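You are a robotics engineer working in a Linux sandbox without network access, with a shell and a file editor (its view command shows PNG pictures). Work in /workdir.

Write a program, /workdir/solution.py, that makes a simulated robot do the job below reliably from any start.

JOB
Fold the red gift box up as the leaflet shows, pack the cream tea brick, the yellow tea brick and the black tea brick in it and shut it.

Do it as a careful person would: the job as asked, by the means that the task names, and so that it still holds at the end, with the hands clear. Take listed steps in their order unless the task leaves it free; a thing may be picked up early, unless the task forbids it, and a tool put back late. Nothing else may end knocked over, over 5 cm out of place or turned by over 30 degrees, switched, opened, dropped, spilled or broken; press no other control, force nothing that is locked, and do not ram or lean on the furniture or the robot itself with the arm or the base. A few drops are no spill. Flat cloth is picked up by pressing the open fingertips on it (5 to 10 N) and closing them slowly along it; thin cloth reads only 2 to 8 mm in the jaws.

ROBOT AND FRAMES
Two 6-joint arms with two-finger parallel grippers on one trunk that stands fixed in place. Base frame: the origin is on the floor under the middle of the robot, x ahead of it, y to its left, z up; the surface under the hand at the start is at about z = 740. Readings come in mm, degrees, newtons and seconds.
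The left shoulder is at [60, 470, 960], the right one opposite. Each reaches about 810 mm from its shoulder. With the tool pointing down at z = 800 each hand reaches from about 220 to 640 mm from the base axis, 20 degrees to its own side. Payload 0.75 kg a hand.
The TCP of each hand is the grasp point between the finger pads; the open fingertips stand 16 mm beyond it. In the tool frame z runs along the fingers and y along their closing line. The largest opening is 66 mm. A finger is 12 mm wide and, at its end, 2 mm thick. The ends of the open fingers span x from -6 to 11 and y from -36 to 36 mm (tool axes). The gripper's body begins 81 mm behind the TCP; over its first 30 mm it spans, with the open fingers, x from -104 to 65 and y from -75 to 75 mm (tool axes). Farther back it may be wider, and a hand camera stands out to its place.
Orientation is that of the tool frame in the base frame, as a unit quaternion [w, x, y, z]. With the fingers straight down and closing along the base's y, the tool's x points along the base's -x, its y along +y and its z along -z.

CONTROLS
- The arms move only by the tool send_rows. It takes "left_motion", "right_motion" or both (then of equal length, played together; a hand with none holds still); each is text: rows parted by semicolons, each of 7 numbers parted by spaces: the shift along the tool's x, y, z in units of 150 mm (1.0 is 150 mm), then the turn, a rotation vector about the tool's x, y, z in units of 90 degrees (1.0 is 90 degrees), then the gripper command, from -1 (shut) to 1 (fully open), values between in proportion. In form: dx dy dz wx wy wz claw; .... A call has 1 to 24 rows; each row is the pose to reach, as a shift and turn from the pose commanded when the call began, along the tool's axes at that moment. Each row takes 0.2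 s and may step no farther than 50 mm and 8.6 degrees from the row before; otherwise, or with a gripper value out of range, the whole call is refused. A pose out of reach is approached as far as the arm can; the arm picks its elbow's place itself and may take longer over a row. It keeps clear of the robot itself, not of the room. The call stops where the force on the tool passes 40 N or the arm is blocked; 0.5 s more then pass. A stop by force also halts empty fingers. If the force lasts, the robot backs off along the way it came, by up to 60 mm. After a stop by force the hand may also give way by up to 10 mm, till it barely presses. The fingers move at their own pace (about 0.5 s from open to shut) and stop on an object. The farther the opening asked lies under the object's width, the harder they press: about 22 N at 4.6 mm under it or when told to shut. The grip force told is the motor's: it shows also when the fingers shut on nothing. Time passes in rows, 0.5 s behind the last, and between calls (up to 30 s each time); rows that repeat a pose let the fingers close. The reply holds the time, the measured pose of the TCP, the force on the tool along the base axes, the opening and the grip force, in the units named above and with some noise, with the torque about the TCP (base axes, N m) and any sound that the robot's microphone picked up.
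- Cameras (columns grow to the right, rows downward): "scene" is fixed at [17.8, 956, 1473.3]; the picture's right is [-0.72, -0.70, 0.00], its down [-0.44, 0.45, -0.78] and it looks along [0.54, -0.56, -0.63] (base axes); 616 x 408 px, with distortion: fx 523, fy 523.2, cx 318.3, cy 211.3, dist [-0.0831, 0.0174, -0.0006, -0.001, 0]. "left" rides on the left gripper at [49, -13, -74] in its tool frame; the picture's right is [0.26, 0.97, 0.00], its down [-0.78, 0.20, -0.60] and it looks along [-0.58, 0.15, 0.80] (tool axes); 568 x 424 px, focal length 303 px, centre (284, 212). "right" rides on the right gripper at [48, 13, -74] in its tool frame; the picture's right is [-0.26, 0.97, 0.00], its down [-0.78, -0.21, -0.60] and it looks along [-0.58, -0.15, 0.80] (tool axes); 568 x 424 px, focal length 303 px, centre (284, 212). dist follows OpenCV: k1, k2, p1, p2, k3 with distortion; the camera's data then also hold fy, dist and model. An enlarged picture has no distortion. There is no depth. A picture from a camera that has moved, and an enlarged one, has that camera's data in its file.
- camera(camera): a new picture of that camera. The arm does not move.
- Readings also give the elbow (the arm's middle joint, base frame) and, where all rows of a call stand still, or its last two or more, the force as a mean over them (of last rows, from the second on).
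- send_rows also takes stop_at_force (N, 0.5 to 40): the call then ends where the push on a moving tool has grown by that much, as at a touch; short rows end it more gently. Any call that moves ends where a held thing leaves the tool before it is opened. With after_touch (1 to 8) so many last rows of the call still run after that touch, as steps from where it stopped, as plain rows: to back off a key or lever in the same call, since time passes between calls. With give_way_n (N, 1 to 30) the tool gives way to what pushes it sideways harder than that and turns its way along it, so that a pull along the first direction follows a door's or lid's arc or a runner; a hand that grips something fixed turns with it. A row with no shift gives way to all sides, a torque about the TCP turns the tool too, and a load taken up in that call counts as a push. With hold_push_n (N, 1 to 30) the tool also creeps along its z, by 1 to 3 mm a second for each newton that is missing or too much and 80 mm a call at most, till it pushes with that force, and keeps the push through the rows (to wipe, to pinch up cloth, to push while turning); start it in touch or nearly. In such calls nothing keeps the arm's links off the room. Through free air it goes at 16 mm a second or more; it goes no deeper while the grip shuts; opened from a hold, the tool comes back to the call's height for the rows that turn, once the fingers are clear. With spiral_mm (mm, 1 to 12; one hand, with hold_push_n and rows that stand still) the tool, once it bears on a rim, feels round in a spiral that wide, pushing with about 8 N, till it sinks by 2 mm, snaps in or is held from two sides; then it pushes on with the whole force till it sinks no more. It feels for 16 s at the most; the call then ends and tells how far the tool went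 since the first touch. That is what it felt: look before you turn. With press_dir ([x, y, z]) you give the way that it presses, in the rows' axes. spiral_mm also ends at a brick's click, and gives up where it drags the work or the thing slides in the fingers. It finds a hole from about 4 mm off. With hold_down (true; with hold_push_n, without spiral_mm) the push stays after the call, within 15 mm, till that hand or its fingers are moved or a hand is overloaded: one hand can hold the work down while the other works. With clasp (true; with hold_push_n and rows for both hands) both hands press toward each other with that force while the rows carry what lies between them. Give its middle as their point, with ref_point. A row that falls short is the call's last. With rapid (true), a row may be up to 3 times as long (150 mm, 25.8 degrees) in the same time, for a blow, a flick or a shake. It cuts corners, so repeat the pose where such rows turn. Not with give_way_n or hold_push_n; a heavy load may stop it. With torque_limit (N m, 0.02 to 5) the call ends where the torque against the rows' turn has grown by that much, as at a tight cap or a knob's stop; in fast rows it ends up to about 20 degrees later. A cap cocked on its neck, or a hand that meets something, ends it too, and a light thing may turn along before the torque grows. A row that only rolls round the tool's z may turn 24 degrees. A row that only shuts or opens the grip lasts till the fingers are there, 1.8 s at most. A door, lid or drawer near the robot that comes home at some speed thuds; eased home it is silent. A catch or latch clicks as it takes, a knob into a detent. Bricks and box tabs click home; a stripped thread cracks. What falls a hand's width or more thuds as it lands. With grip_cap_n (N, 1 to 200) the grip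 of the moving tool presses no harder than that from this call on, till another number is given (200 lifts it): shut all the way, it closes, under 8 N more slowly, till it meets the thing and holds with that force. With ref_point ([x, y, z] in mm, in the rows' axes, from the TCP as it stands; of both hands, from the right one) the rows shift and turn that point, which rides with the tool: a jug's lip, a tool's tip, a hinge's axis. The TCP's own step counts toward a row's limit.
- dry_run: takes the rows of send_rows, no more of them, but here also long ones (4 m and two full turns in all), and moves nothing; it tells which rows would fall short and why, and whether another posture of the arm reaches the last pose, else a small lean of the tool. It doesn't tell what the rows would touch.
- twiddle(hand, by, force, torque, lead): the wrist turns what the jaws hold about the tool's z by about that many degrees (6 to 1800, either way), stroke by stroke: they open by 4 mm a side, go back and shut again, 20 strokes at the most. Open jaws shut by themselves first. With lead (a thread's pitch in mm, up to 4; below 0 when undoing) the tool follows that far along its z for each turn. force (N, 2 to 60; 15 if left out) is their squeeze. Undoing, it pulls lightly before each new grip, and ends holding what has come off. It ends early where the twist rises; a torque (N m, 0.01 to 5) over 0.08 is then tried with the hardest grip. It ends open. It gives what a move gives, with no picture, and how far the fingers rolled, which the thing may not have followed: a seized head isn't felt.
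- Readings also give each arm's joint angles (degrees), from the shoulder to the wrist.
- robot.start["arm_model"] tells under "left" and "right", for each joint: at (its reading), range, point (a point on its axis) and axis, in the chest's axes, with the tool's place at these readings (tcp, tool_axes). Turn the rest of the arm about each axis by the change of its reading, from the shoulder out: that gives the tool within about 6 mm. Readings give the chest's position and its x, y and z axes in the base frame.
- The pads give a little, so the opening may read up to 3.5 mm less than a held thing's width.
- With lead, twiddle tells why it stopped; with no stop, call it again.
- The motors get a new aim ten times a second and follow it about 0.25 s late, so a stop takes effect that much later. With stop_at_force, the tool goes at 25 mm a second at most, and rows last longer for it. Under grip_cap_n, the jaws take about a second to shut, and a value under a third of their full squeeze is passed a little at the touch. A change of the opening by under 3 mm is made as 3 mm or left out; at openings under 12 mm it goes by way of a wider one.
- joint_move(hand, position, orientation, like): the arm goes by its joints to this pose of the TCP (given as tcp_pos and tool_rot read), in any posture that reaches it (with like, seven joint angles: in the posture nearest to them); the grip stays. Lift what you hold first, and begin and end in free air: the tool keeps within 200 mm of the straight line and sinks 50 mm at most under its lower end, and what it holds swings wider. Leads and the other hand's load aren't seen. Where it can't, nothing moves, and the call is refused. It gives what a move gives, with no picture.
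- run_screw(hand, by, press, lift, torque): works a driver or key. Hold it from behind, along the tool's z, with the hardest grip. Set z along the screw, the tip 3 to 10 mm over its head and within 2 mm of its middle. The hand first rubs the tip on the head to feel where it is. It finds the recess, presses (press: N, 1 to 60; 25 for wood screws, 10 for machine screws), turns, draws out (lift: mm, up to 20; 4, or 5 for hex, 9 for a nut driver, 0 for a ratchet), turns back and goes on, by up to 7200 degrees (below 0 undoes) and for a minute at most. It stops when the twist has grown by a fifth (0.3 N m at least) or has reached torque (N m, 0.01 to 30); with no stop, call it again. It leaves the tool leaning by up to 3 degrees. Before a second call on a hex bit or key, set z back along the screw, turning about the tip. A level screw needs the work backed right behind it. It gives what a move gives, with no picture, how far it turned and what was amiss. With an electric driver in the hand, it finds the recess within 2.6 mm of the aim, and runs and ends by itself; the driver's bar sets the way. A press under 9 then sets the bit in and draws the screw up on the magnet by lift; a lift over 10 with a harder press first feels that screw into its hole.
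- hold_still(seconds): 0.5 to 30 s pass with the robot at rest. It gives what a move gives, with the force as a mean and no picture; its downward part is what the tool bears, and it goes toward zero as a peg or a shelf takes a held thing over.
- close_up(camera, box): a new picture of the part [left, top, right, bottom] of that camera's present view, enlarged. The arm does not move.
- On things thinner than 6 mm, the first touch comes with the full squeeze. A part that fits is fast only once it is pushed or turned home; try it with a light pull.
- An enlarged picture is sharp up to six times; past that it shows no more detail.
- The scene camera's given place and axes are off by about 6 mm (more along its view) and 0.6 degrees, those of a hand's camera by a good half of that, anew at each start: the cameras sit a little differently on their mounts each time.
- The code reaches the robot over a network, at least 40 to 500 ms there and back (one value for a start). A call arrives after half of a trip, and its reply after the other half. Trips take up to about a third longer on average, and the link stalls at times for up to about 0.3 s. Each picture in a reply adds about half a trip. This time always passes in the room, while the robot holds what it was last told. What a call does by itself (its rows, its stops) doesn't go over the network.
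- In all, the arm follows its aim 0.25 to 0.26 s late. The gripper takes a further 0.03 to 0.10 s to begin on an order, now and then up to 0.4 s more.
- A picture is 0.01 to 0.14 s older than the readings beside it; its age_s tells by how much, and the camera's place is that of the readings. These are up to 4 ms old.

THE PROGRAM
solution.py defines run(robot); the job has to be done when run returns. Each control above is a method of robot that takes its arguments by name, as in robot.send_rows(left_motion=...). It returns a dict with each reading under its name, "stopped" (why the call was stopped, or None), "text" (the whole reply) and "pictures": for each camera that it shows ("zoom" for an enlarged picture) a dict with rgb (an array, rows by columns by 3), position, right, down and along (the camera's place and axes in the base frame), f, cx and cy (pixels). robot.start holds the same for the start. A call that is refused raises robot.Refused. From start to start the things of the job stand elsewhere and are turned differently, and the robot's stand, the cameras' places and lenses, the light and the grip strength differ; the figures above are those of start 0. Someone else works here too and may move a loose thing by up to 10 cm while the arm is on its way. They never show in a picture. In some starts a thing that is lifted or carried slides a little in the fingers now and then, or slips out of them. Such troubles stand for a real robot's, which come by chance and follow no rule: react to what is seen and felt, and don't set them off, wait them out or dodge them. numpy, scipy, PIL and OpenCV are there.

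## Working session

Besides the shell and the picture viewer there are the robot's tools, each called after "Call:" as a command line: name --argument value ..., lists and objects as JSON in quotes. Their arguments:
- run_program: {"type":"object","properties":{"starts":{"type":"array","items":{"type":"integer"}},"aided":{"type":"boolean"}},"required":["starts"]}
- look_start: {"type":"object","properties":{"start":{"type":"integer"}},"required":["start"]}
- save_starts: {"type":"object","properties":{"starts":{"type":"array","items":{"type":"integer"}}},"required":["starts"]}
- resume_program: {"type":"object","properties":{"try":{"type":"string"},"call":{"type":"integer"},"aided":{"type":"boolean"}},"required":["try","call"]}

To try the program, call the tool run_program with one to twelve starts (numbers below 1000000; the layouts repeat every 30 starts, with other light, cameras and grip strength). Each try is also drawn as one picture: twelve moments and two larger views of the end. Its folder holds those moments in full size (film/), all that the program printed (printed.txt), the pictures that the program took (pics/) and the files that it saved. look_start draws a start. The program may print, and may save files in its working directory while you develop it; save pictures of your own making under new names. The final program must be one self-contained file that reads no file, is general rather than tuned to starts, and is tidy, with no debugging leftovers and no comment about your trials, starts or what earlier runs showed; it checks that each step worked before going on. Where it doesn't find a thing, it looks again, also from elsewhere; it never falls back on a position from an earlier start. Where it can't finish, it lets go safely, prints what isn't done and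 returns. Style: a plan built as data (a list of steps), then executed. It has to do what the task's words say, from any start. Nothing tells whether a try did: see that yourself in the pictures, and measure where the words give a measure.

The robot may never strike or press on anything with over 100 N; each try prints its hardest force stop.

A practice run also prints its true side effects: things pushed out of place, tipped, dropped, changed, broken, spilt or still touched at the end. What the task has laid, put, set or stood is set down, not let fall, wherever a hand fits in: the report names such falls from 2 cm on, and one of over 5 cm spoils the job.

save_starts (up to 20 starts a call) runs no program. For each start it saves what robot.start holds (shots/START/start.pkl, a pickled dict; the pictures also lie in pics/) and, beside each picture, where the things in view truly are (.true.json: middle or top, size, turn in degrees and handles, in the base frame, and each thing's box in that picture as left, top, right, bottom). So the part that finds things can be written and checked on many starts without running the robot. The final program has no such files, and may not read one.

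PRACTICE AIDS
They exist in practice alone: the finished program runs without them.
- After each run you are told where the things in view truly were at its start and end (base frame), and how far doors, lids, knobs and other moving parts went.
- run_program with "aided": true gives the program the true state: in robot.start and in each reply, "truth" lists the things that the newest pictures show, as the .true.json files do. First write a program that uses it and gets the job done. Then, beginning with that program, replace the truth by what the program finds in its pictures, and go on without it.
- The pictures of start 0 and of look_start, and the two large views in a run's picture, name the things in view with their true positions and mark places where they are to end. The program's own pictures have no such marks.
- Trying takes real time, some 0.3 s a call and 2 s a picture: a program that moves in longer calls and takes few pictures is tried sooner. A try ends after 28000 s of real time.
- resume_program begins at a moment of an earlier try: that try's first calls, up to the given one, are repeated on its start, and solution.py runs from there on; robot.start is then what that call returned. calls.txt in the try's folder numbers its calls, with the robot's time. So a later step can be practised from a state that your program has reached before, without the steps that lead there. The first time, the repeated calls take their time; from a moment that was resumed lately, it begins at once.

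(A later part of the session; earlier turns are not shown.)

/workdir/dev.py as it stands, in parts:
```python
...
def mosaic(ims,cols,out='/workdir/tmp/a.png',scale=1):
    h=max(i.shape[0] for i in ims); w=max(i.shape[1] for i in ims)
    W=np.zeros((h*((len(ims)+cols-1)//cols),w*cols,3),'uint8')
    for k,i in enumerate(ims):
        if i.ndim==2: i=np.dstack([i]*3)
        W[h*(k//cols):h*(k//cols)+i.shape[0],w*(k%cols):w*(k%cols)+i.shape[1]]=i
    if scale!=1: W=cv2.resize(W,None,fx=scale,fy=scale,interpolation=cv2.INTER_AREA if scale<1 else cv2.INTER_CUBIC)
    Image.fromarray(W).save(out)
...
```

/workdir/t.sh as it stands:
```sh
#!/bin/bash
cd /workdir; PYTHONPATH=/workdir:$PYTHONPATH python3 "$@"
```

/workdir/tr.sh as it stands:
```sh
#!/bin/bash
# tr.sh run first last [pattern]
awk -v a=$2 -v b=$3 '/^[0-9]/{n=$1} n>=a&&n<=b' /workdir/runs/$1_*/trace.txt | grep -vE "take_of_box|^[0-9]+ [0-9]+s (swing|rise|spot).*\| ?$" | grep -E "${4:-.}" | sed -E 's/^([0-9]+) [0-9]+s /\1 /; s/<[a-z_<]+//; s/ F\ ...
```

```bash
cd /workdir && cat src/j_folds.py
```

```text
# ---------------------------------------------------------------- folding

def mirrored(how, side):
    """A hold that is given for work on the right side, for work on either."""
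    u, v, z = how.spot
    return how if side == "right" else Hold((-u, v, z), 180 - how.toward, how.lean, 180 - how.roll, how.force)


def part(rig, hand):
    """Ends a piece of work: the holding hand lets go and both rise."""
    if rig.arms[OTHER[hand]].pressing:
        withdraw(rig, OTHER[hand], 60)
    for name in (hand, OTHER[hand]):
        rise(rig, name)


def gape(angles, name, point):
    return on_panel(name, angles, point)[0][2]


def start_side(rig, side):
    """Rocks a side up by its back ear, so that it stays open wide enough for a finger."""
    panel, top = PANELS[side + " side"], 32
    grip = ear_grip(side, -20)
    ways = handy(rig, side, [Way(about(panel.pivot - MID * UP, panel.axis, angle) @ grip, 0, -4 * UP) for angle in range(0, top + 1, 4)])
    pinch_ear(rig, side, ways[0].pose)
    rig.work(side, ways[1:] + ways[-2:2:-2])
    rig.belief.expect({side + " side": springs_back_to(top)}, 4)
    rig.work(side, [Way(shift(3 * UP) @ ways[4].pose, 48)] * 2, cap=NO_CAP)
    withdraw(rig, side)
    part(rig, side)


def sweep(rig, hand, name, top, radius, along, holder):
    """Slides a finger under a panel and sweeps it over to an angle, from which it springs back."""
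    panel, angles = PANELS[name], rig.belief.angles
    toward, was, foot = bearing(panel.out), angles[name], panel.pivot + along - MID * UP

    def way(angle):
        point, normal = on_panel(name, {name: angle}, foot + radius * panel.out)
        load = 150 / radius * np.clip((angle - was) / (13 + 0.7 * abs(was)), 0, 1)
        return straddle(toward, np.interp(angle, [20, 90], [48, 35]), point, np.interp(angle, [20, 90], [60, 24]), load * normal)

    first, rest = max(was - 15, 0), springs_back_to(top)
    ways = handy(rig, hand, [way(angle) for angle in np.linspace(first, top, int((top - first) / 8) + 2)])
    gap = panel.length - radius
    outside = moved(ways[0], (gap + 14) * panel.out)
    approach(rig, hand, moved(outside, 22 * UP))
    touch = max(gap - 0.9 * gape(rig.belief.angles, name, foot + panel.length * panel.out), 0)
    slide_in(rig, hand, outside, moved(ways[0], touch * panel.out))
    hold(rig, OTHER[hand], holder)
    ears = [ear for ear in FOLDS if PANELS[ear].parent == name and abs(angles[ear]) < 20]
    rig.belief.expect({name: rest, **dict.fromkeys(ears, -11)}, 4)
    follow(rig, hand, ways, chunk=5, within=2)
    back = [Way(way.pose) for way in ways[:int(len(ways) * (rest - 14 - first) / (top - first)) - 1:-1]]
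    rig.work(hand, back + [moved(back[-1], 18 * panel.out + 45 * UP)], speed=14)
    part(rig, hand)


def turn_ear(rig, side, end, holder):
    """Takes an ear of a raised side by its faces and turns it inward with the wrist."""
    name, angles, top = f"{side} {end} ear", rig.belief.angles, 150
    v, was = 85 * PANELS[name].out[1], angles[name]
    ways = handy(rig, side, [Way(edge_grip({**angles, name: angle}, name, v)) for angle in np.linspace(was, top, 22)])
    hold(rig, OTHER[side], holder)
    pinch_edge(rig, side, ways[0].pose)
    rig.belief.expect({name: springs_back_to(top)}, 6)
    rig.work(side, ways + ways[:int(21 * (90 - was) / (top - was)) - 1:-1], speed=24)
    release(rig, side, 22)
    part(rig, side)


def flatten_ear(rig, side, holder):
    """Squeezes a back ear flat against its side, so that it springs back to square and clears the back wall."""
    name, angles, s = side + " back ear", rig.belief.angles, SIGN[side]

    def way(angle, gap=0.0):
        poses = panel_poses({**angles, name: angle})
        outside = -8 * np.cos(np.radians(angle) / 2) - gap
        ear, wall = apply(poses[name], (s * 127.5, 86.2, outside)), apply(poses[side + " side"], (s * 127.5, 30.2, outside))
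        return Way(tip_at(axes(-s * poses[side + " side"][:3, 0], wall - ear), (ear + wall) / 2), np.linalg.norm(wall - ear))

    ways = handy(rig, side, [way(angles[name], 5)] + [way(angle) for angle in np.linspace(angles[name], 170, 8)])
    hold(rig, OTHER[side], holder)
    approach(rig, side, moved(ways[0], 35 * UP))
    rig.belief.expect({name: 92}, 6)
    rig.work(side, ways + [ways[-1]._replace(opening=0)] * 3, speed=18)
    rig.work(side, [way._replace(opening=way.opening + 3) for way in ways[::-1]] + [moved(ways[0], 45 * UP)], speed=24)
    part(rig, side)


def start_crease(rig, crease, top, side, holder):
    """Tips the tray toward a flat panel that is held down, so that the panel afterwards gapes off the table."""
    panel, wall = PANELS[crease], edge_grip(rig.belief.angles, side + " side", 35)
    grip = about(apply(wall, TIP), panel.axis, 12) @ wall
    ways = handy(rig, "left", [Way(about(panel.pivot, panel.axis, -angle) @ grip, 0, -3 * UP) for angle in np.linspace(0, top, 7)])
    pinch_edge(rig, "left", ways[0].pose)
    hold(rig, "right", holder)
    rig.belief.expect({crease: springs_back_to(top) - 1}, 3)
    rig.work("left", ways[1:] + ways[-1:] * 2 + [Way(way.pose) for way in ways[::-2]])
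    withdraw(rig, "right", 50)
    release(rig, "left", 22)
    part(rig, "left")


def kink(rig, holder):
    """Bends the inner wall up from the held front wall, so that it leans inward when that is raised."""
    def way(angle):
        point, normal = on_panel("inner", {"top": 0.6 * angle, "inner": 0.4 * angle}, (22, -147.3, 0))
        return straddle(270, 38, point, np.interp(angle, [30, 80], [40, 16]), (6 + angle / 25) * normal * (angle > 0))

    ways = handy(rig, "right", [way(angle) for angle in range(0, 126, 5)])
    approach(rig, "right", moved(ways[0], 20 * UP - 22 * V))
    slide_in(rig, "right", moved(ways[0], -22 * V), moved(ways[0], -V))
    hold(rig, "left", holder)
    rig.belief.expect({"top": 53, "inner": 0}, 4)
    back = [Way(way.pose, way.opening) for way in ways[:8:-2]]
    rig.work("right", ways + back + [moved(back[-1], 20 * UP - 25 * V)])
    part(rig, "right")


def clamp(outer, inner, push=NO_PUSH):
    """Fingers round the front wall, with their tips at these places (v, z)."""
    run = np.subtract(inner, outer)
    return straddle(270, bearing(run), np.r_[0, outer], np.linalg.norm(run), push)


def roll_way(hang, radius):
    """One fingertip backs the front wall; the other is on the inner wall, which hangs so many degrees below level."""
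    c, s = np.cos(np.radians(hang)), np.sin(np.radians(hang))
    v = np.interp(hang, [0, 50], [-65.5, -63])
    inner = (v + np.interp(hang, [-40, 0], [4, 7]) + radius * c + 1.5 * s, np.interp(hang, [-40, 0], [51, 46.5]) - radius * s + 1.5 * c)
    push = (0, np.interp(hang, [-40, 0, 20], [6, 3, 0]), -np.interp(hang, [-40, 0, 15, 50, 80], [0, 5, 10, 8, 4]))
    return clamp((v, min(np.interp(hang, [-45, 0, 20, 45, 90], [33, 32, 29, 23, 15.5]), inner[1])), inner, push)


def roll_over(rig, holder):
    """Raises the front wall, rolls the inner wall over the ears and brings it down to the floor."""
    belief, hand = rig.belief, "right"
    raising = [straddle(270, 40, point, 64, normal * (4 + angle / 60) * (angle > 0)) for angle in range(0, 85, 6)
               for point, normal in [on_panel("front", {"front": angle}, (0, -100.5, 0))]]
    over = [straddle(270, lean, (0, -65.5, 33), opening, 6 * V) for lean, opening in ((46, 64), (52, 64), (59, 64), (59, 56), (59, 50), (59, 50))]
    rolling = [roll_way(hang, 31) for hang in range(-42, 25, 6)]
    sinking = [roll_way(25 + 7 * k, 34 + k) for k in range(6)] + [clamp((-63, 12), (-37, 10), -2 * UP), clamp((-63, 9), (-36, 4.5), -2 * UP)]
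    ways = iter(handy(rig, hand, raising + over + rolling + sinking))
    raising, over, rolling, sinking = ([next(ways) for _ in stage] for stage in (raising, over, rolling, sinking))
    first = int(np.clip((belief.angles["front"] - 15) / 6, 0, 10))
    edge = min(corner[1] for ring in outlines(belief.angles)[1:4] for corner in ring)
    outside = moved(raising[first], min(edge - 8 + 100.5, -16) * V)
    hold(rig, "left", holder)
    approach(rig, hand, moved(outside, 20 * UP))
    slide_in(rig, hand, outside, raising[first])
    rig.work(hand, raising[first + 1:])
    extra = follow(rig, hand, over + rolling, tries=3)
    withdraw(rig, "left", 130)
    belief.expect({"front": 90, "top": 80, "inner": 100, "left side": 89, "right side": 89, "left front ear": 89, "right front ear": 89}, 3)
    follow(rig, hand, sinking, chunk=2, extra=extra)
    squeeze_wall(rig, sinking[-1])
    seat_tabs(rig)


def squeeze_wall(rig, low):
    """Squeezes the double wall shut at its foot, which carries the tabs over their slots."""
    belief, arm = rig.belief, rig.arms["right"]
    for _ in range(4):
        rig.work("right", [low] + [low._replace(opening=0)] * 8, cap=NO_CAP)
        if arm.width < 13:
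            break
    check_grip(rig, "right", (5, 13))
    belief.set_box(belief.box @ shift((apply(inv(belief.box), arm.tip)[1] + 58.3) * V), 2, 1)
    rig.work("right", [Way(tip_at(axes(-UP, low.pose[:3, 1]), np.array([0, -58.3, 7])), 0, -2 * UP)] * 3, cap=14)


def seat_tabs(rig):
    """While the right hand keeps the double wall shut, the left one presses on its top till the tabs click."""
    clicks, ridge = rig.clicks, Way(tip_at(leaning(150, 33, 180), np.array([-87, -60, 50])), 0)
    rig.work("left", [moved(ridge, (-50, 140, 70)), backed(ridge, 70), backed(ridge, 14)], speed=20)
    look(rig, "left")
    for way in (moved(ridge, v * V) for v in (0, -3, 2.5)):
        rig.work("left", [moved(way, 6 * UP)] * 2)
        for force in (5, 14, 21, 27):
            rig.work("left", [way._replace(push=-force * UP)] * 3)
            if apply(inv(rig.belief.box), rig.arms["left"].tip)[2] < 44:
                break
        if rig.clicks > clicks:
            break
        rig.work("left", [backed(way, 14)])
    rig.go("right", [Way(rig.arms["right"].goal, 24)] * 3, cap=NO_CAP)
    withdraw(rig, "left", 80)
    withdraw(rig, "right", 60)
    part(rig, "right")


def hook_way(back, lid, lean, radius):
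    point, normal = on_panel("lid", {"back": back, "lid": lid}, (20, 106.5 + radius, 0))
    return straddle(90, lean, point, 64, 3 * normal)


def raise_back(rig, holder):
    """Lifts the lid by its far end till the back wall stands; both creases then keep a part of their bend."""
    back, lid = max(rig.belief.angles["back"], 0), rig.belief.angles["lid"]
    ways = [hook_way(angle, lid + min((angle - back) / 2, 12), np.interp(angle, [0, 40], [42, 50]), np.interp(angle, [back, 60], [103, 92]))
            for angle in np.linspace(back, 90, 14)]
    ways = handy(rig, "left", ways + [hook_way(90, angle, 50, np.interp(angle, [20, 50], [92, 84])) for angle in np.linspace(25, 52, 5)])
    hold(rig, "right", holder)
    low = moved(ways[0], -min(apply(ways[0].pose, TIP)[2] - 23, 5) * UP)
    approach(rig, "left", Way(shift(40 * V + 25 * UP) @ low.pose, 64))
    rig.work("left", [Way(shift(40 * V) @ low.pose)])
    rig.work("left", [Way(low.pose)], speed=7)
    rig.belief.expect({"back": 40, "lid": 22}, 8)
    rig.work("left", ways + [Way(way.pose) for way in ways[:3:-1]])
    withdraw(rig, "left", 75)
    part(rig, "left")


def vee_way(back, lid, push):
    """The upper fingertip is on the lid; once the back wall stands, the lower one is behind it."""
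    radius = np.interp(back + lid, [60, 110, 135, 156], [85, 66, 55, 50])
    point, normal = on_panel("lid", {"back": back, "lid": lid}, (20, 106.5 + radius, -1.5))
    lean = 50 if back + lid < 125 else np.degrees(np.arccos(np.clip((64.5 - point[1]) / 60, 0.64, 0.93)))
    return Way(tip_at(leaning(90, lean), point, -60), 60, push * normal)


def pusher_way(lid, flap, push, off=0.0):
    """Closed fingertips on the outside of the lid's flap."""
    radius = np.interp(lid, [70, 76], [28, 22])
    point, normal = on_panel("flap", {"back": 90, "lid": lid, "flap": flap}, (-15, 219.5 + radius, -1.5 - off))
    return straddle(270, 48, point, 0, push * normal)


TUCK = [(57, 60), (58, 75), (60, 92), (61, 109), (62, 109), (65, 109), (68, 109), (71, 109), (73.5, 108), (76, 106)]


def shut(rig, holder):
    """The left hand brings the lid down while the right one bends the flap in behind the front wall.

    The flap is bent no farther than it must be: its spring against the front wall is what keeps the lid shut.
    """
    belief, left, right = rig.belief, rig.arms["left"], rig.arms["right"]
    back, lid, flap = (belief.angles[fold] for fold in ("back", "lid", "flap"))
    rising = [vee_way(angle, lid + 10 * (angle - back) / (90 - back), 3) for angle in np.linspace(back, 90, 9)]
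    rising += [vee_way(90, angle, 4) for angle in np.linspace(min(lid + 14, 45), 45, 3)]
    leaning_over = [vee_way(90, angle, 6) for angle in (50, 55, 60)]
    lowering = [vee_way(90, max(angle, 60), 0) for angle, _ in TUCK]
    closing = [vee_way(90, angle, 3) for angle in (80, 84, 88, 90, 91)]
    ways = iter(handy(rig, "left", rising + leaning_over + lowering + closing))
    rising, leaning_over, lowering, closing = ([next(ways) for _ in stage] for stage in (rising, leaning_over, lowering, closing))
    pushing = handy(rig, "right", [pusher_way(53, flap, 0, 20)] + [pusher_way(a, b, 9 * np.clip((b - flap) / 45, 0, 1)) for a, b in TUCK])
    hold(rig, "right", holder)
    approach(rig, "left", Way(shift(44 * V - 4 * UP) @ rising[0].pose, 60))
    rig.work("left", rising)
    right.pressing = 0.0
    rig.go("right", [moved(Way(right.goal), belief.box[:3, :3] @ (0, -45, 12))])
    rig.work("left", leaning_over)
    rig.work("right", [moved(pushing[0], (0, -30, -5)), pushing[0]])
    box, slide, extra = belief.box, 0.0, {hand: np.zeros(3) for hand in HANDS}
    for vee, pusher in zip(lowering, pushing[1:]):
        force = np.linalg.norm(pusher.push)
        ways = {"left": placed(box, [vee._replace(push=np.array([0, -0.85 * force, -3]))])[0],
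                "right": placed(box @ shift(slide * V), [pusher])[0]}
        rig.play({hand: rig.arms[hand].track([way._replace(push=limited(way.push + extra[hand], 20))], 12) for hand, way in ways.items()})
        behind = max(apply(inv(box) @ left.tool, TIP + side * left.width / 2 * V)[1] for side in (1, -1))
        slide = behind - 63 if force > 5 else 0.0
        ways["right"] = placed(box @ shift(slide * V), [pusher])[0]
        for hand, way in ways.items():
            extra[hand] += 0.55 * rig.arms[hand].stiffness() @ (apply(way.pose, TIP) - rig.arms[hand].tip)
    withdraw(rig, "right", 70)
    belief.expect({"back": 88, "lid": 92, "flap": 86}, 3)
    follow(rig, "left", closing, chunk=1, within=2)
    rig.work("left", [Way(shift(rise_by * (UP + V / 2)) @ closing[-1].pose) for rise_by in (8, 50)])
    part(rig, "left")


# ---------------------------------------------------------------- the bricks

BRICK_WIDTHS = (38, 48)
WAITING = [flat(x, -275, 0) for x in (335, 415, 495)]


def brick_grip(lean):
    """In the brick's frame; the hand's camera is on its +y side."""
    return tip_at(leaning(90, lean, -90), 8 * UP)


def is_aside(brick):
    x, y, _ = apply(brick, block((-22, 22), (-38, 38), (0,))).T
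    return y.max() < -228 and 290 < x.min() and x.max() < 540


def carrying_plan(rig, colour, places, leans):
    """The easiest way to take a brick to one of these places: the grip and the tool's poses there and here."""
    arm, options = rig.arms["right"], []
    for lean in leans:
        grip = brick_grip(lean)
        for here in (rig.bricks[colour] @ flat(0, 0, turn) @ grip for turn in (0, 180)):
            for there in (place @ grip for place in places):
                poses = [shift(up * UP) @ blend(here, there, s) for s, up in ((0, 0), (0, 45), (0.5, 45), (1, 45), (1, 0))]
                roll = abs(arm.chain.inverse(here)[0][5] - arm.chain.inverse(there)[0][5])
                if roll < 170 and all(arm.room(T) > 3 and space(T) > 10 for T in poses):
                    options.append((abs(lean) + roll / 20, grip, here, there))
    return min(options, key=lambda option: option[0])[1:] if options else None


def pick(rig, colour, grip, here):
    """Looks at a brick from above, takes it and returns the tool's pose there."""
    planned = here @ inv(grip)
    travel(rig, "right", Way(shift(45 * UP) @ here, FULL_OPENING))
    del rig.bricks[colour]
    seen = spot(rig, planned, 130).get(colour)
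    if seen is None:
        raise Trouble(f"the {colour} brick is not where it was")
    rig.bricks[colour] = seen
    seen = max((seen, seen @ flat(0, 0, 180)), key=lambda T: T[:3, 0] @ planned[:3, 0])
    if np.linalg.norm(seen[:3, 3] - planned[:3, 3]) > 20 or abs(wrap(yaw_of(seen) - yaw_of(planned))) > 15:
        raise Trouble(f"the {colour} brick has been moved")
    here = seen @ grip
    rig.go("right", [Way(shift(18 * UP) @ here, 60)])
    rig.go("right", [Way(here)])
    rig.go("right", [Way(here, 0)] * 2, cap=15)
    check_grip(rig, "right", BRICK_WIDTHS)
    return here


def set_down(rig, colour, there, plane):
    """Lowers the brick, lets go and looks where it lies."""
    rig.go("right", [Way(shift(4 * UP) @ there), Way(there, None, -2 * UP)], speed=14)
    rig.go("right", [Way(there, 51)] * 2, cap=NO_CAP)
    rig.go("right", [Way(shift(20 * UP) @ there), Way(shift(55 * UP) @ there, FULL_OPENING)], speed=16)
    rig.bricks.pop(colour, None)
    seen = spot(rig, plane, 90).get(colour)
    rise(rig, "right")
    if seen is None:
        raise Trouble(f"the {colour} brick is not where it was put")
    rig.bricks[colour] = seen


def lay_aside(rig, colour):
    """Puts a brick to the right, out of the blank's way."""
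    for _ in range(3):
        others = [find_brick(rig, other)[:2, 3] for other in COLOURS if other != colour]
        if is_aside(find_brick(rig, colour)):
            return
        free = [T for T in WAITING if all(np.linalg.norm(T[:2, 3] - other) > 76 for other in others)]
        free = free or [max(WAITING, key=lambda T: min(np.linalg.norm(T[:2, 3] - other) for other in others))]
        places = [shift(rig.belief.table * UP) @ T @ flat(0, 0, turn) for T in free for turn in (0, 180)]
        plan = carrying_plan(rig, colour, places, (0, 15, -15, 28, -28, 38))
        if plan is not None:
            break
        draw_near(rig, apply(rig.bricks.pop(colour), BRICK[2] * UP), rig.arms["right"].chain.shoulder)
    else:
        raise Trouble(f"the {colour} brick is out of reach")
    grip, here, there = plan
    here = pick(rig, colour, grip, here)
    rig.go("right", [Way(shift(30 * UP) @ T) for T in (here, there)], speed=22)
    check_grip(rig, "right", BRICK_WIDTHS)
    set_down(rig, colour, there, there @ inv(grip))


def pack(rig, colour, u):
    """Sets a brick on the box's floor, crosswise at this place."""
    belief, place = rig.belief, flat(u, 3, 0, CARD)
    find_brick(rig, colour)
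    plan = carrying_plan(rig, colour, [belief.box @ place], (0,))
    if plan is None:
        raise Trouble(f"the {colour} brick is out of reach")
    grip, here, there = plan
    stow(rig, "left")
    here = pick(rig, colour, grip, here)
    rig.go("right", [Way(shift(57 * UP) @ here), Way(shift(54 * UP) @ there)], speed=20)
    check_grip(rig, "right", BRICK_WIDTHS)
    rig.bricks[colour] = rig.arms["right"].tool @ inv(grip)
    look(rig, "right")
    set_down(rig, colour, belief.box @ place @ grip, belief.box @ place)


def is_packed(rig, colour):
    if colour not in rig.bricks:
        return False
    corners = apply(inv(rig.belief.box) @ rig.bricks[colour], block((-22, 22), (-38, 38), (0,)))
    return bool(np.all(np.abs(corners[:, :2]) < (90, 54)))
```

```bash
cd /workdir && cat src/k_plan.py src/n_dbg.py; cat ed.py rep.py ov.py; ls runs | tail -5; ./tr.sh 070 667 702
```

```text
# ---------------------------------------------------------------- the plan

COLOURS = ("cream", "yellow", "black")

# Where the box lies for each part of the work, so that both hands reach it leaning to their own sides.
SIDES, FRONT, WINGS, LID = flat(375, 0, -90), flat(405, 20, 0), flat(505, 0, 90), flat(400, -70, 0)

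SIDE_HOLD = Hold((-15, 0, 1), 180, 20, 0, 22)
EAR_HOLD = Hold((-50, -10, 1), 180, 15, 90, 20)
FRONT_HOLD = Hold((20, -76, 1), 270, 25, 180, 20)
KINK_HOLD = Hold((-21, -89, 1), 90, 42, 0, 24)
FLOOR_HOLD = Hold((0, 24, 1), 90, 42, 0, 24)
LID_HOLD = Hold((-45, 130, 1), 180, 25, 180, 22)
WING_HOLD = Hold((-20, 165, 1), 180, 25, 180, 24)
FLAP_HOLD = Hold((-20, 150, 1), 260, 35, 200, 24)
WALL_HOLD = Hold((-18, -53, 47.5), 270, 40, 180, 13)

# A step: its name, where the box must lie, what to do, and the range of angles for each fold that shows it done.
Step = namedtuple("Step", "what place act folds done", defaults=({}, None))


def make_plan():
    plan = [Step("find the blank", None, get_bearings)]
    plan += [Step(f"lay the {colour} brick aside", None, partial(lay_aside, colour=colour)) for colour in COLOURS]
    plan += [Step("calibrate the arms at the work place", SIDES, calibrate)]
    for side in HANDS:
        name = side + " side"
        plan += [Step(f"start the {name}", SIDES, partial(start_side, side=side), {name: (6, 110)})]
    for side in HANDS:
        name = side + " side"
        act = partial(sweep, hand=side, name=name, top=149, radius=35, along=0 * V, holder=mirrored(SIDE_HOLD, side))
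        plan += [Step(f"fold the {name} up", SIDES, act, {name: (70, 100)})]
    for side in HANDS:
        holder = mirrored(EAR_HOLD, side)
        plan += [Step(f"turn the {side} {end} ear in", SIDES, partial(turn_ear, side=side, end=end, holder=holder),
                      {f"{side} {end} ear": (66, 105)}) for end in ("front", "back")]
        plan += [Step(f"square the {side} back ear", SIDES, partial(flatten_ear, side=side, holder=holder), {side + " back ear": (85, 105)})]
    plan += [Step("start the front wall", FRONT, partial(start_crease, crease="front", top=32, side="left", holder=FRONT_HOLD), {"front": (3.5, 110)}),
             Step("bend the inner wall", FRONT, partial(kink, holder=KINK_HOLD), {"top": (42, 110)}),
             Step("lock the front wall", FRONT, partial(roll_over, holder=FLOOR_HOLD), {"front": (80, 100), "inner": (60, 125)},
                  lambda rig: rig.clicks >= 2),
             Step("start the lid", WINGS, partial(start_crease, crease="lid", top=30, side="right", holder=LID_HOLD), {"lid": (4, 60)})]
    for side in HANDS:
        name = side + " wing"
        act = partial(sweep, hand=OTHER[side], name=name, top=178, radius=27, along=12 * V, holder=mirrored(WING_HOLD, side))
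        plan += [Step(f"fold the {name} up", WINGS, act, {name: (86, 105)})]
    plan += [Step("fold the flap up", LID, partial(sweep, hand="left", name="flap", top=100, radius=27, along=0 * U, holder=FLAP_HOLD),
                  {"flap": (35, 100)}),
             Step("raise the back wall", LID, partial(raise_back, holder=WALL_HOLD), {"back": (25, 100), "lid": (10, 100)})]
    plan += [Step(f"pack the {colour} brick", LID, partial(pack, colour=colour, u=u), {}, partial(is_packed, colour=colour))
             for colour, u in zip(COLOURS, (-52, 0, 52))]
    plan += [Step("shut the lid", LID, partial(shut, holder=WALL_HOLD), {"back": (82, 98), "lid": (84, 100)})]
    return plan


PLAN = make_plan()
TRIES = 4


def let_go(rig):
    """Opens the fingers a little and takes both hands back and up, out of the work."""
    for hand, arm in rig.arms.items():
        try:
            if not arm.pressing:
                rig.go(hand, [Way(arm.goal, arm.width + 30)] * 2, cap=NO_CAP)
            if arm.tip[2] < raised(rig, hand, arm.goal)[2, 3] - 25:
                withdraw(rig, hand, 60)
            rise(rig, hand)
        except Trouble as trouble:
            print(f"the {hand} hand could not back off: {trouble}")


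def is_done(rig, step):
    angles = rig.belief.angles
    return all(low <= angles[fold] <= high for fold, (low, high) in step.folds.items()) and (step.done is None or step.done(rig))


def attempt(rig, step, again):
    if again and step.place is not None:
        survey(rig, step.folds)
        if step.folds and is_done(rig, step):
            return True
    if step.place is not None:
        bring(rig, step.place)
    step.act(rig)
    if step.folds:
        survey(rig, step.folds)
    return is_done(rig, step)


def carry_out(rig, step):
    for count in range(TRIES):
        try:
            if attempt(rig, step, count > 0):
                return True
            print(f"{step.what}: the check shows it not done")
        except Trouble as trouble:
            print(f"{step.what}: {trouble}")
            let_go(rig)
    return False


def run(robot):
    rig = Rig(robot)
    for number, step in enumerate(PLAN):
        if not carry_out(rig, step):
            print("Not done:", "; ".join(left.what for left in PLAN[number:]))
            return
    print("The box is folded, packed and shut.")
import pickle,os,sys,time,traceback
from PIL import Image
np.set_printoptions(precision=1,suppress=True,linewidth=200)
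TN={'front':'front wall','top':'wall top','inner':'inner wall','back':'back wall','flap':'lid flap','left wing':'left lid wing','right wing':'right lid wing'}
_log=open('log.txt','a',buffering=1) if os.path.basename(os.getcwd())!='workdir' else sys.stdout
def log(*a): _log.write(' '.join(map(str,a))+'\n')
_print=print
def print(*a): _print(*a); log('!!',*a)
def short(f): return ''.join(w[0] for w in f.split()) if ' ' in f else f
class Spy:
    """counts calls, remembers the truth, traces each call"""
    def __init__(s,robot,n=0): s.r=robot; s.n=n; s.start=robot.start; s.Refused=robot.Refused; s.truth={}; s.bricks=[]; s.clock=0; s.keep(robot.start); s.rig=None; s.old={}; s.tr=open('trace.txt','a',buffering=1)
    def keep(s,r):
        for t in r.get('truth') or []:
            if t['name']!='tea brick': s.truth[t['name']]=t
        s.bricks=[t for t in r.get('truth') or [] if t['name']=='tea brick']
        if 'clock' in r: s.clock=r['clock']
    def __getattr__(s,name):
        def call(**k):
            s.n+=1
            r=getattr(s.r,name)(**k); s.keep(r); s.last=r
            extra=[l for l in r['text'].splitlines() if not l.startswith(('clock','left_','right_','chest','left joints','right joints')) and 'times; it' not in l and 'stops so far' not in l]
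            f=sys._getframe(1); st=[]
            while f and len(st)<9: st.append(f.f_code.co_name); f=f.f_back
            st=[x for x in st if x not in('play','go','work','run','attempt','carry_out','debug','<module>','take','g','<listcomp>') and not x.startswith('_')][:3]
            if extra and name not in('camera','close_up'): log('   [%d]'%s.n,'<'.join(st),extra)
            line='%d %.0fs %s'%(s.n,s.clock,'<'.join(st))
            if name in('send_rows','joint_move') and s.rig:
                B=inv(s.rig.belief.box)
                for h in HANDS:
                    if h+'_motion' in k or k.get('hand')==h:
                        a=s.rig.arms[h]; T=s.rig.belief.tool(h,a.chain.inverse(from_reading(r[h+'_tcp_pos'],r[h+'_tool_rot']))[0])
                        line+=' %s%s lag%s w%.1f F%s'%(h[0],apply(B@T,TIP).round(),((apply(a.goal,TIP)-apply(T,TIP))@B[:3,:3].T).round(),r[h+'_gripper_width'],np.r_[B[:3,:3]@r[h+'_wrist_force'],r[h+'_finger_force']].round())
            if s.truth.get('red gift box'):
                b=s.truth['red gift box']; now=dict(s.angles(),x=b['centre'][0],y=b['centre'][1],z=b['centre'][2],yaw=b['yaw'],tilt=b['tilt'])
                ch={f:a for f,a in now.items() if abs(a-s.old.get(f,0))>.9}; s.old.update(ch)
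                line+=' | '+' '.join('%s=%.0f'%(short(f),a) for f,a in ch.items())
            s.tr.write(re.sub(r'\s+',' ',line.replace('.]',']').replace('. ',' ').replace('[ ','[').replace('-0 ','0 '))+'\n')
            return r
        return call
    def angles(s):
        return {f:s.truth['red gift box '+TN.get(f,f)]['now'] for f in FOLDS if 'red gift box '+TN.get(f,f) in s.truth}
def compare(rig):
    r=rig.robot; be=rig.belief; b=r.truth.get('red gift box'); B=be.box
    if not b: return 'box %s %.0f '%(B[:2,3],yaw_of(B))+' '.join('%s=%.0f'%(short(f),a) for f,a in be.angles.items() if abs(a)>2)
    an=r.angles(); last=getattr(r,'shown',{}); r.__dict__['shown']=dict(an); last=last if isinstance(last,dict) else {}
    return 'box %s %.0f err %s %.1f '%(B[:2,3].round(),yaw_of(B),B[:3,3]+[0,0,1]-b['centre'],wrap(yaw_of(B)-b['yaw']))+' '.join('%s=%.0f(%.0f)'%(short(f),a,be.angles[f]) for f,a in an.items() if abs(a-be.angles[f])>2.5 or abs(a-last.get(f,0))>1.5)
def save(rig,k):
    pickle.dump((rig.robot.n,k,{k:v for k,v in rig.__dict__.items() if k not in('belief','arms','robot')},{k:v for k,v in rig.belief.__dict__.items() if k!='chains'},{h:{k:v for k,v in a.__dict__.items() if k not in('chain','belief')} for h,a in rig.arms.items()},{h:a.chain.__dict__ for h,a in rig.arms.items()}),open(f'ck_{rig.robot.n}.pkl','wb'))
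def load(robot,path):
    n,k,rd,bd,ad,cd=pickle.load(open(path,'rb'))
    rig=Rig.__new__(Rig); rig.__dict__.update(rd); rig.robot=robot and Spy(robot,n)
    ch={}
    for h in HANDS: ch[h]=Chain.__new__(Chain); ch[h].__dict__.update(cd[h])
    rig.belief=Belief.__new__(Belief); rig.belief.__dict__.update(bd); rig.belief.chains=ch; rig.arms={}
    for h in HANDS:
        a=Arm.__new__(Arm); a.__dict__.update(ad[h]); a.chain=ch[h]; a.belief=rig.belief; rig.arms[h]=a
    return rig,k
def snap(rig,tag,at=(0,0,20),size=170):
    """scene close-up round a point of the box frame"""
    v=View('scene',SCENE[0]); P=apply(inv(v.read),apply(rig.belief.box,at)); u=v.project(P); w=size*v.f[0]/P[2]
    w=max(w,52); box=[int(max(u[0]-w,0)),int(max(u[1]-w*.66,0)),int(min(u[0]+w,v.width)),int(min(u[1]+w*.66,v.height))]
    im=np.ascontiguousarray(rig.robot.close_up(camera='scene',box=box)['pictures']['zoom']['rgb'])
    im=np.uint8(255*np.clip(im/np.percentile(im,99),0,1)**.7)
    cv2.putText(im,'%d %s'%(rig.robot.n,tag),(4,18),0,.6,(255,255,0),2); Image.fromarray(im).save('snap_%04d.jpg'%rig.robot.n)
SCENE=[None]
def overlay(be,view,name,tag=''):
    C=inv(be.box)@be.camera(view)[0]; im=np.uint8(255*np.clip(view.rgb/np.percentile(view.rgb,99),0,1)**.7)
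    im[view.hidden]=im[view.hidden]//2+np.uint8([0,0,60])
    m=match_rim(view,C,be.angles,3); tg=m.target[m.found]
    for ring in outlines(be.angles):
        X=apply(inv(C),ring)
        if X[:,2].min()>10: cv2.polylines(im,[np.int32(view.project(X)*16)],True,(0,255,255),1,cv2.LINE_AA,4)
    for t in tg: im[int(np.clip(t[1]+.5,0,view.height-1)),int(np.clip(t[0]+.5,0,view.width-1))]=(255,255,0)
    cv2.putText(im,'%s %s'%(name,tag),(4,18),0,.6,(255,255,0),2); Image.fromarray(im).save('ov_%s.jpg'%name)
_see=Belief.see_box; RIG=[None]
def see_box(be,views,reaches):
    rig=RIG[0]; n=rig.robot.n; st=be.state; tips={h:apply(inv(be.box),a.tip) for h,a in rig.arms.items()}
    who=[sys._getframe(k).f_code.co_name for k in (1,2)]; who=who[who[0]=='fit_box']
    met,tried=_see(be,views,reaches)
    rig.robot.tr.write('   %s %s %d/%d %s\n'%(who,''.join(v.name[0] for v in views),met,tried,(apply(inv(be.box),rig.arms[views[0].name].tip)-tips[views[0].name]) if who=='look' else ''))
    if who!='seek_box':
        for v in views: overlay(be,v,'%04d%s'%(n,v.name[0]),'%s %d/%d'%(who,met,tried))
    if not os.path.exists('see_%04d.pkl'%n): pickle.dump((st,reaches,[(v.name,v.rgb,v.read,v.f,v.centre,v.dist,np.packbits(v.hidden)) for v in views],rig.robot.angles(),rig.robot.truth.get('red gift box'),{h:c.__dict__ for h,c in be.chains.items()}),open('see_%04d.pkl'%n,'wb'))
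    return met,tried
_spot=spot_bricks
def spot_bricks_(view,camera,plane,radius):
    f=_spot(view,camera,plane,radius); r=RIG[0].robot; out=[]
    for c,(fit,T) in f.items():
        t=min(r.bricks,key=lambda b:np.linalg.norm(b['centre'][:2]-T[:2,3]),default=None)
        out.append('%s %.2f %s'%(c,fit,T[:2,3].round())+(' err %s %.0f'%(T[:2,3]-t['centre'][:2],wrap(2*(yaw_of(T)-t['yaw']))/2) if t else ''))
    r.tr.write('   spot '+'; '.join(out)+'\n'); return f
def debug(robot,ck=None,stop=99,tries=None,after=None):
    global TRIES,spot_bricks
    Belief.see_box=see_box; spot_bricks=spot_bricks_
    if tries: TRIES=tries
    if ck:
        import glob; d=glob.glob('/workdir/runs/'+ck[0]+'_*')[0]; rig,k=load(robot,'%s/ck_%d.pkl'%(d,ck[1])); SCENE[0]=pickle.load(open(d+'/scene.pkl','rb'))
    else: rig,k=Rig(Spy(robot)),0; SCENE[0]=robot.start['pictures']['scene']
    pickle.dump(SCENE[0],open('scene.pkl','wb')); RIG[0]=rig.robot.rig=rig; t0=time.time()
    try:
        for k in range(k,min(stop,len(PLAN))):
            rig.robot.tr.write('== %d %s\n'%(k,PLAN[k].what))
            ok=carry_out(rig,PLAN[k]); save(rig,k+1)
            log('%d %s%s [%d %.0fs/%.0fs] %s'%(k,PLAN[k].what,'' if ok else ' FAILED',rig.robot.n,rig.robot.clock,time.time()-t0,compare(rig)))
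            if not ok: break
        if after: after(rig)
    except Exception: log(traceback.format_exc()); raise
def sub(f,a,b):
    import glob
    f=glob.glob('/workdir/src/'+f+'_*.py')[0] if len(f)==1 else f
    s=open(f).read(); assert s.count(a)==1,(f,a,s.count(a)); open(f,'w').write(s.replace(a,b))
def redef(f,name,text):
    """replaces a top-level def"""
    import glob,re
    f=glob.glob('/workdir/src/'+f+'_*.py')[0]; s=open(f).read()
    m=re.search(r'^def %s\(.*?(?=^\S|\Z)'%name,s,re.S|re.M); assert m,name
    tail=re.search(r'\n*$',m[0])[0]
    open(f,'w').write(s[:m.start()]+(text.strip('\n')+tail if text else '')+s[m.end():])
from dev import *
def load_see(f):
    st,reaches,vs,an,b,cd=pickle.load(open(f,'rb')); ch={}
    for h in HANDS: ch[h]=Chain.__new__(Chain); ch[h].__dict__.update(cd[h])
    be=Belief(ch); be.state=st; views=[]
    for name,rgb,read,f_,c,dist,hid in vs:
        v=View(name,dict(rgb=rgb,right=read[:3,0],down=read[:3,1],along=read[:3,2],position=read[:3,3],f=f_[0],fy=f_[1],cx=c[0]+.5,cy=c[1]+.5,dist=dist))
        v.hidden=np.unpackbits(hid)[:v.hidden.size].reshape(v.hidden.shape)>0; views.append(v)
    return be,views,reaches,an,b
def run_dir(n): return glob.glob('/workdir/runs/%s_*'%n)[0]
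# mosaic of overlays: ov.py run name...
from dev import *
d=glob.glob('/workdir/runs/'+sys.argv[1]+'*')[0]
fs=[f for n in sys.argv[2:] for f in sorted(glob.glob(d+'/ov_%04d*.jpg'%int(n))+glob.glob(d+'/snap_%04d*.jpg'%int(n)))]
mosaic([np.asarray(Image.open(f)) for f in fs],min(len(fs),2 if len(fs)<5 else 3),scale=1 if len(fs)<5 else .8)
066_start12
067_start12
068_start12
069_start12
070_start12
669 travel r[-70 -198 53] lag[-1 1 -0] w66.0 | 
   spot yellow 0.53 [ 334. -274.] err [-1. -3.] -1; black 0.60 [ 415. -277.] err [-2. -5.] -1
671 pick r[-72 -197 25] lag[0 0 1] w59.4 | 
672 pick r[-73 -198 7] lag[2 1 0] w59.4 | 
673 pick r[-72 -197 7] lag[1 0 1] w43.5 | 
674 pack r[-2 1 63] lag[2 2 2] w43.5 | 
   look r 35/53 [-0.3 -0.4 -0.1]
676 set_down r[-1 3 9] lag[1 0 2] w43.5 | 
677 set_down r[-1 2 8] lag[1 1 3] w51.3 | x=399
678 set_down r[-1 2 64] lag[1 1 2] w66.0 | 
   spot cream 0.54 [344. -76.] err [-0.6 -2.7] -3
681 let_go l[-57 499 255] lag[3 -2 -0] w66.0 | 
682 let_go r[0 3 210] lag[0 0 -0] w66.0 | 
   survey lr 443/460 
   spot black 0.74 [ 413. -275.] err [-4. -3.] 0
   spot yellow 0.54 [399. -71.] err [ 0. -2.] -3
697 travel r[-2 6 53] lag[1 -1 0] w66.0 | 
   spot cream 0.58 [344. -76.] err [-1. -3.] -2
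699 let_go l[-56 498 254] lag[3 -2 1] w66.0 | 
700 let_go r[-2 6 51] lag[2 -1 2] w66.0 | 
701 withdraw r[-2 6 111] lag[2 -1 2] w66.0 | 
```

```bash
cd /workdir && ls runs/070_start12 runs/070_start12/pics | tail -70 | tr '\n' ' '; cat dev.py; tail -5 runs/070_start12/calls.txt
```

```text
see_0594.pkl see_0598.pkl see_0610.pkl see_0613.pkl see_0618.pkl see_0631.pkl see_0634.pkl see_0638.pkl see_0651.pkl see_0661.pkl see_0675.pkl see_0687.pkl solution.py trace.txt  runs/070_start12/pics: 628_right.json 628_right.png 631_left.json 631_left.png 637_right.json 637_right.png 652_left.json 652_left.png 653_right.json 653_right.png 657_right.json 657_right.png 669_left.json 669_left.png 670_right.json 670_right.png 673_left.json 673_left.png 678_right.json 678_right.png 690_left.json 690_left.png 691_right.json 691_right.png 694_right.json 694_right.png 698_left.json 698_left.png 711_left.json 711_left.png 712_right.json 712_right.png 717_right.json 717_right.png 722_right.json 722_right.png 726_right.json 726_right.png 731_right.json 731_right.png 737_right.json 737_right.png 741_right.json 741_right.png 748_left.json 748_left.png 749_right.json 749_right.png 752_right.json 752_right.png 755_right.json 755_right.png 760_right.json 760_right.png # offline helpers
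import json,pickle,glob,os,sys
from PIL import Image
for f in sorted(glob.glob('/workdir/src/[a-m]_*.py')): exec(open(f).read())
def loadpic(path):
    j=json.load(open(path+'.json')); j['rgb']=np.asarray(Image.open(path+'.png').convert('RGB')); return j
def lastrun(): return sorted(glob.glob('/workdir/runs/*'))[-1]
def mosaic(ims,cols,out='/workdir/tmp/a.png',scale=1):
    h=max(i.shape[0] for i in ims); w=max(i.shape[1] for i in ims)
    W=np.zeros((h*((len(ims)+cols-1)//cols),w*cols,3),'uint8')
    for k,i in enumerate(ims):
        if i.ndim==2: i=np.dstack([i]*3)
        W[h*(k//cols):h*(k//cols)+i.shape[0],w*(k%cols):w*(k%cols)+i.shape[1]]=i
    if scale!=1: W=cv2.resize(W,None,fx=scale,fy=scale,interpolation=cv2.INTER_AREA if scale<1 else cv2.INTER_CUBIC)
    Image.fromarray(W).save(out)
np.set_printoptions(precision=2,suppress=True,linewidth=170)
698 1204.5 s camera
699 1205.8 s send_rows
700 1206.7 s send_rows
701 1208.1 s send_rows
702 1209.5 s send_rows
```

```bash
cd /workdir && cat > tmp/m1.py <<'E'
from dev import *
d=glob.glob('/workdir/runs/'+sys.argv[1]+'*')[0]
ims=[]
for n in sys.argv[2:]:
    for f in sorted(glob.glob(d+'/pics/%s_*.png'%n)):
        im=np.asarray(Image.open(f).convert('RGB')).copy(); cv2.putText(im,os.path.basename(f),(4,18),0,.6,(255,255,0),2); ims.append(im)
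mosaic(ims,min(len(ims),2 if len(ims)<5 else 3),scale=1 if len(ims)<5 else .8)
E
./t.sh tmp/m1.py 070 722 731 741 760
```

```text
(no output)
```

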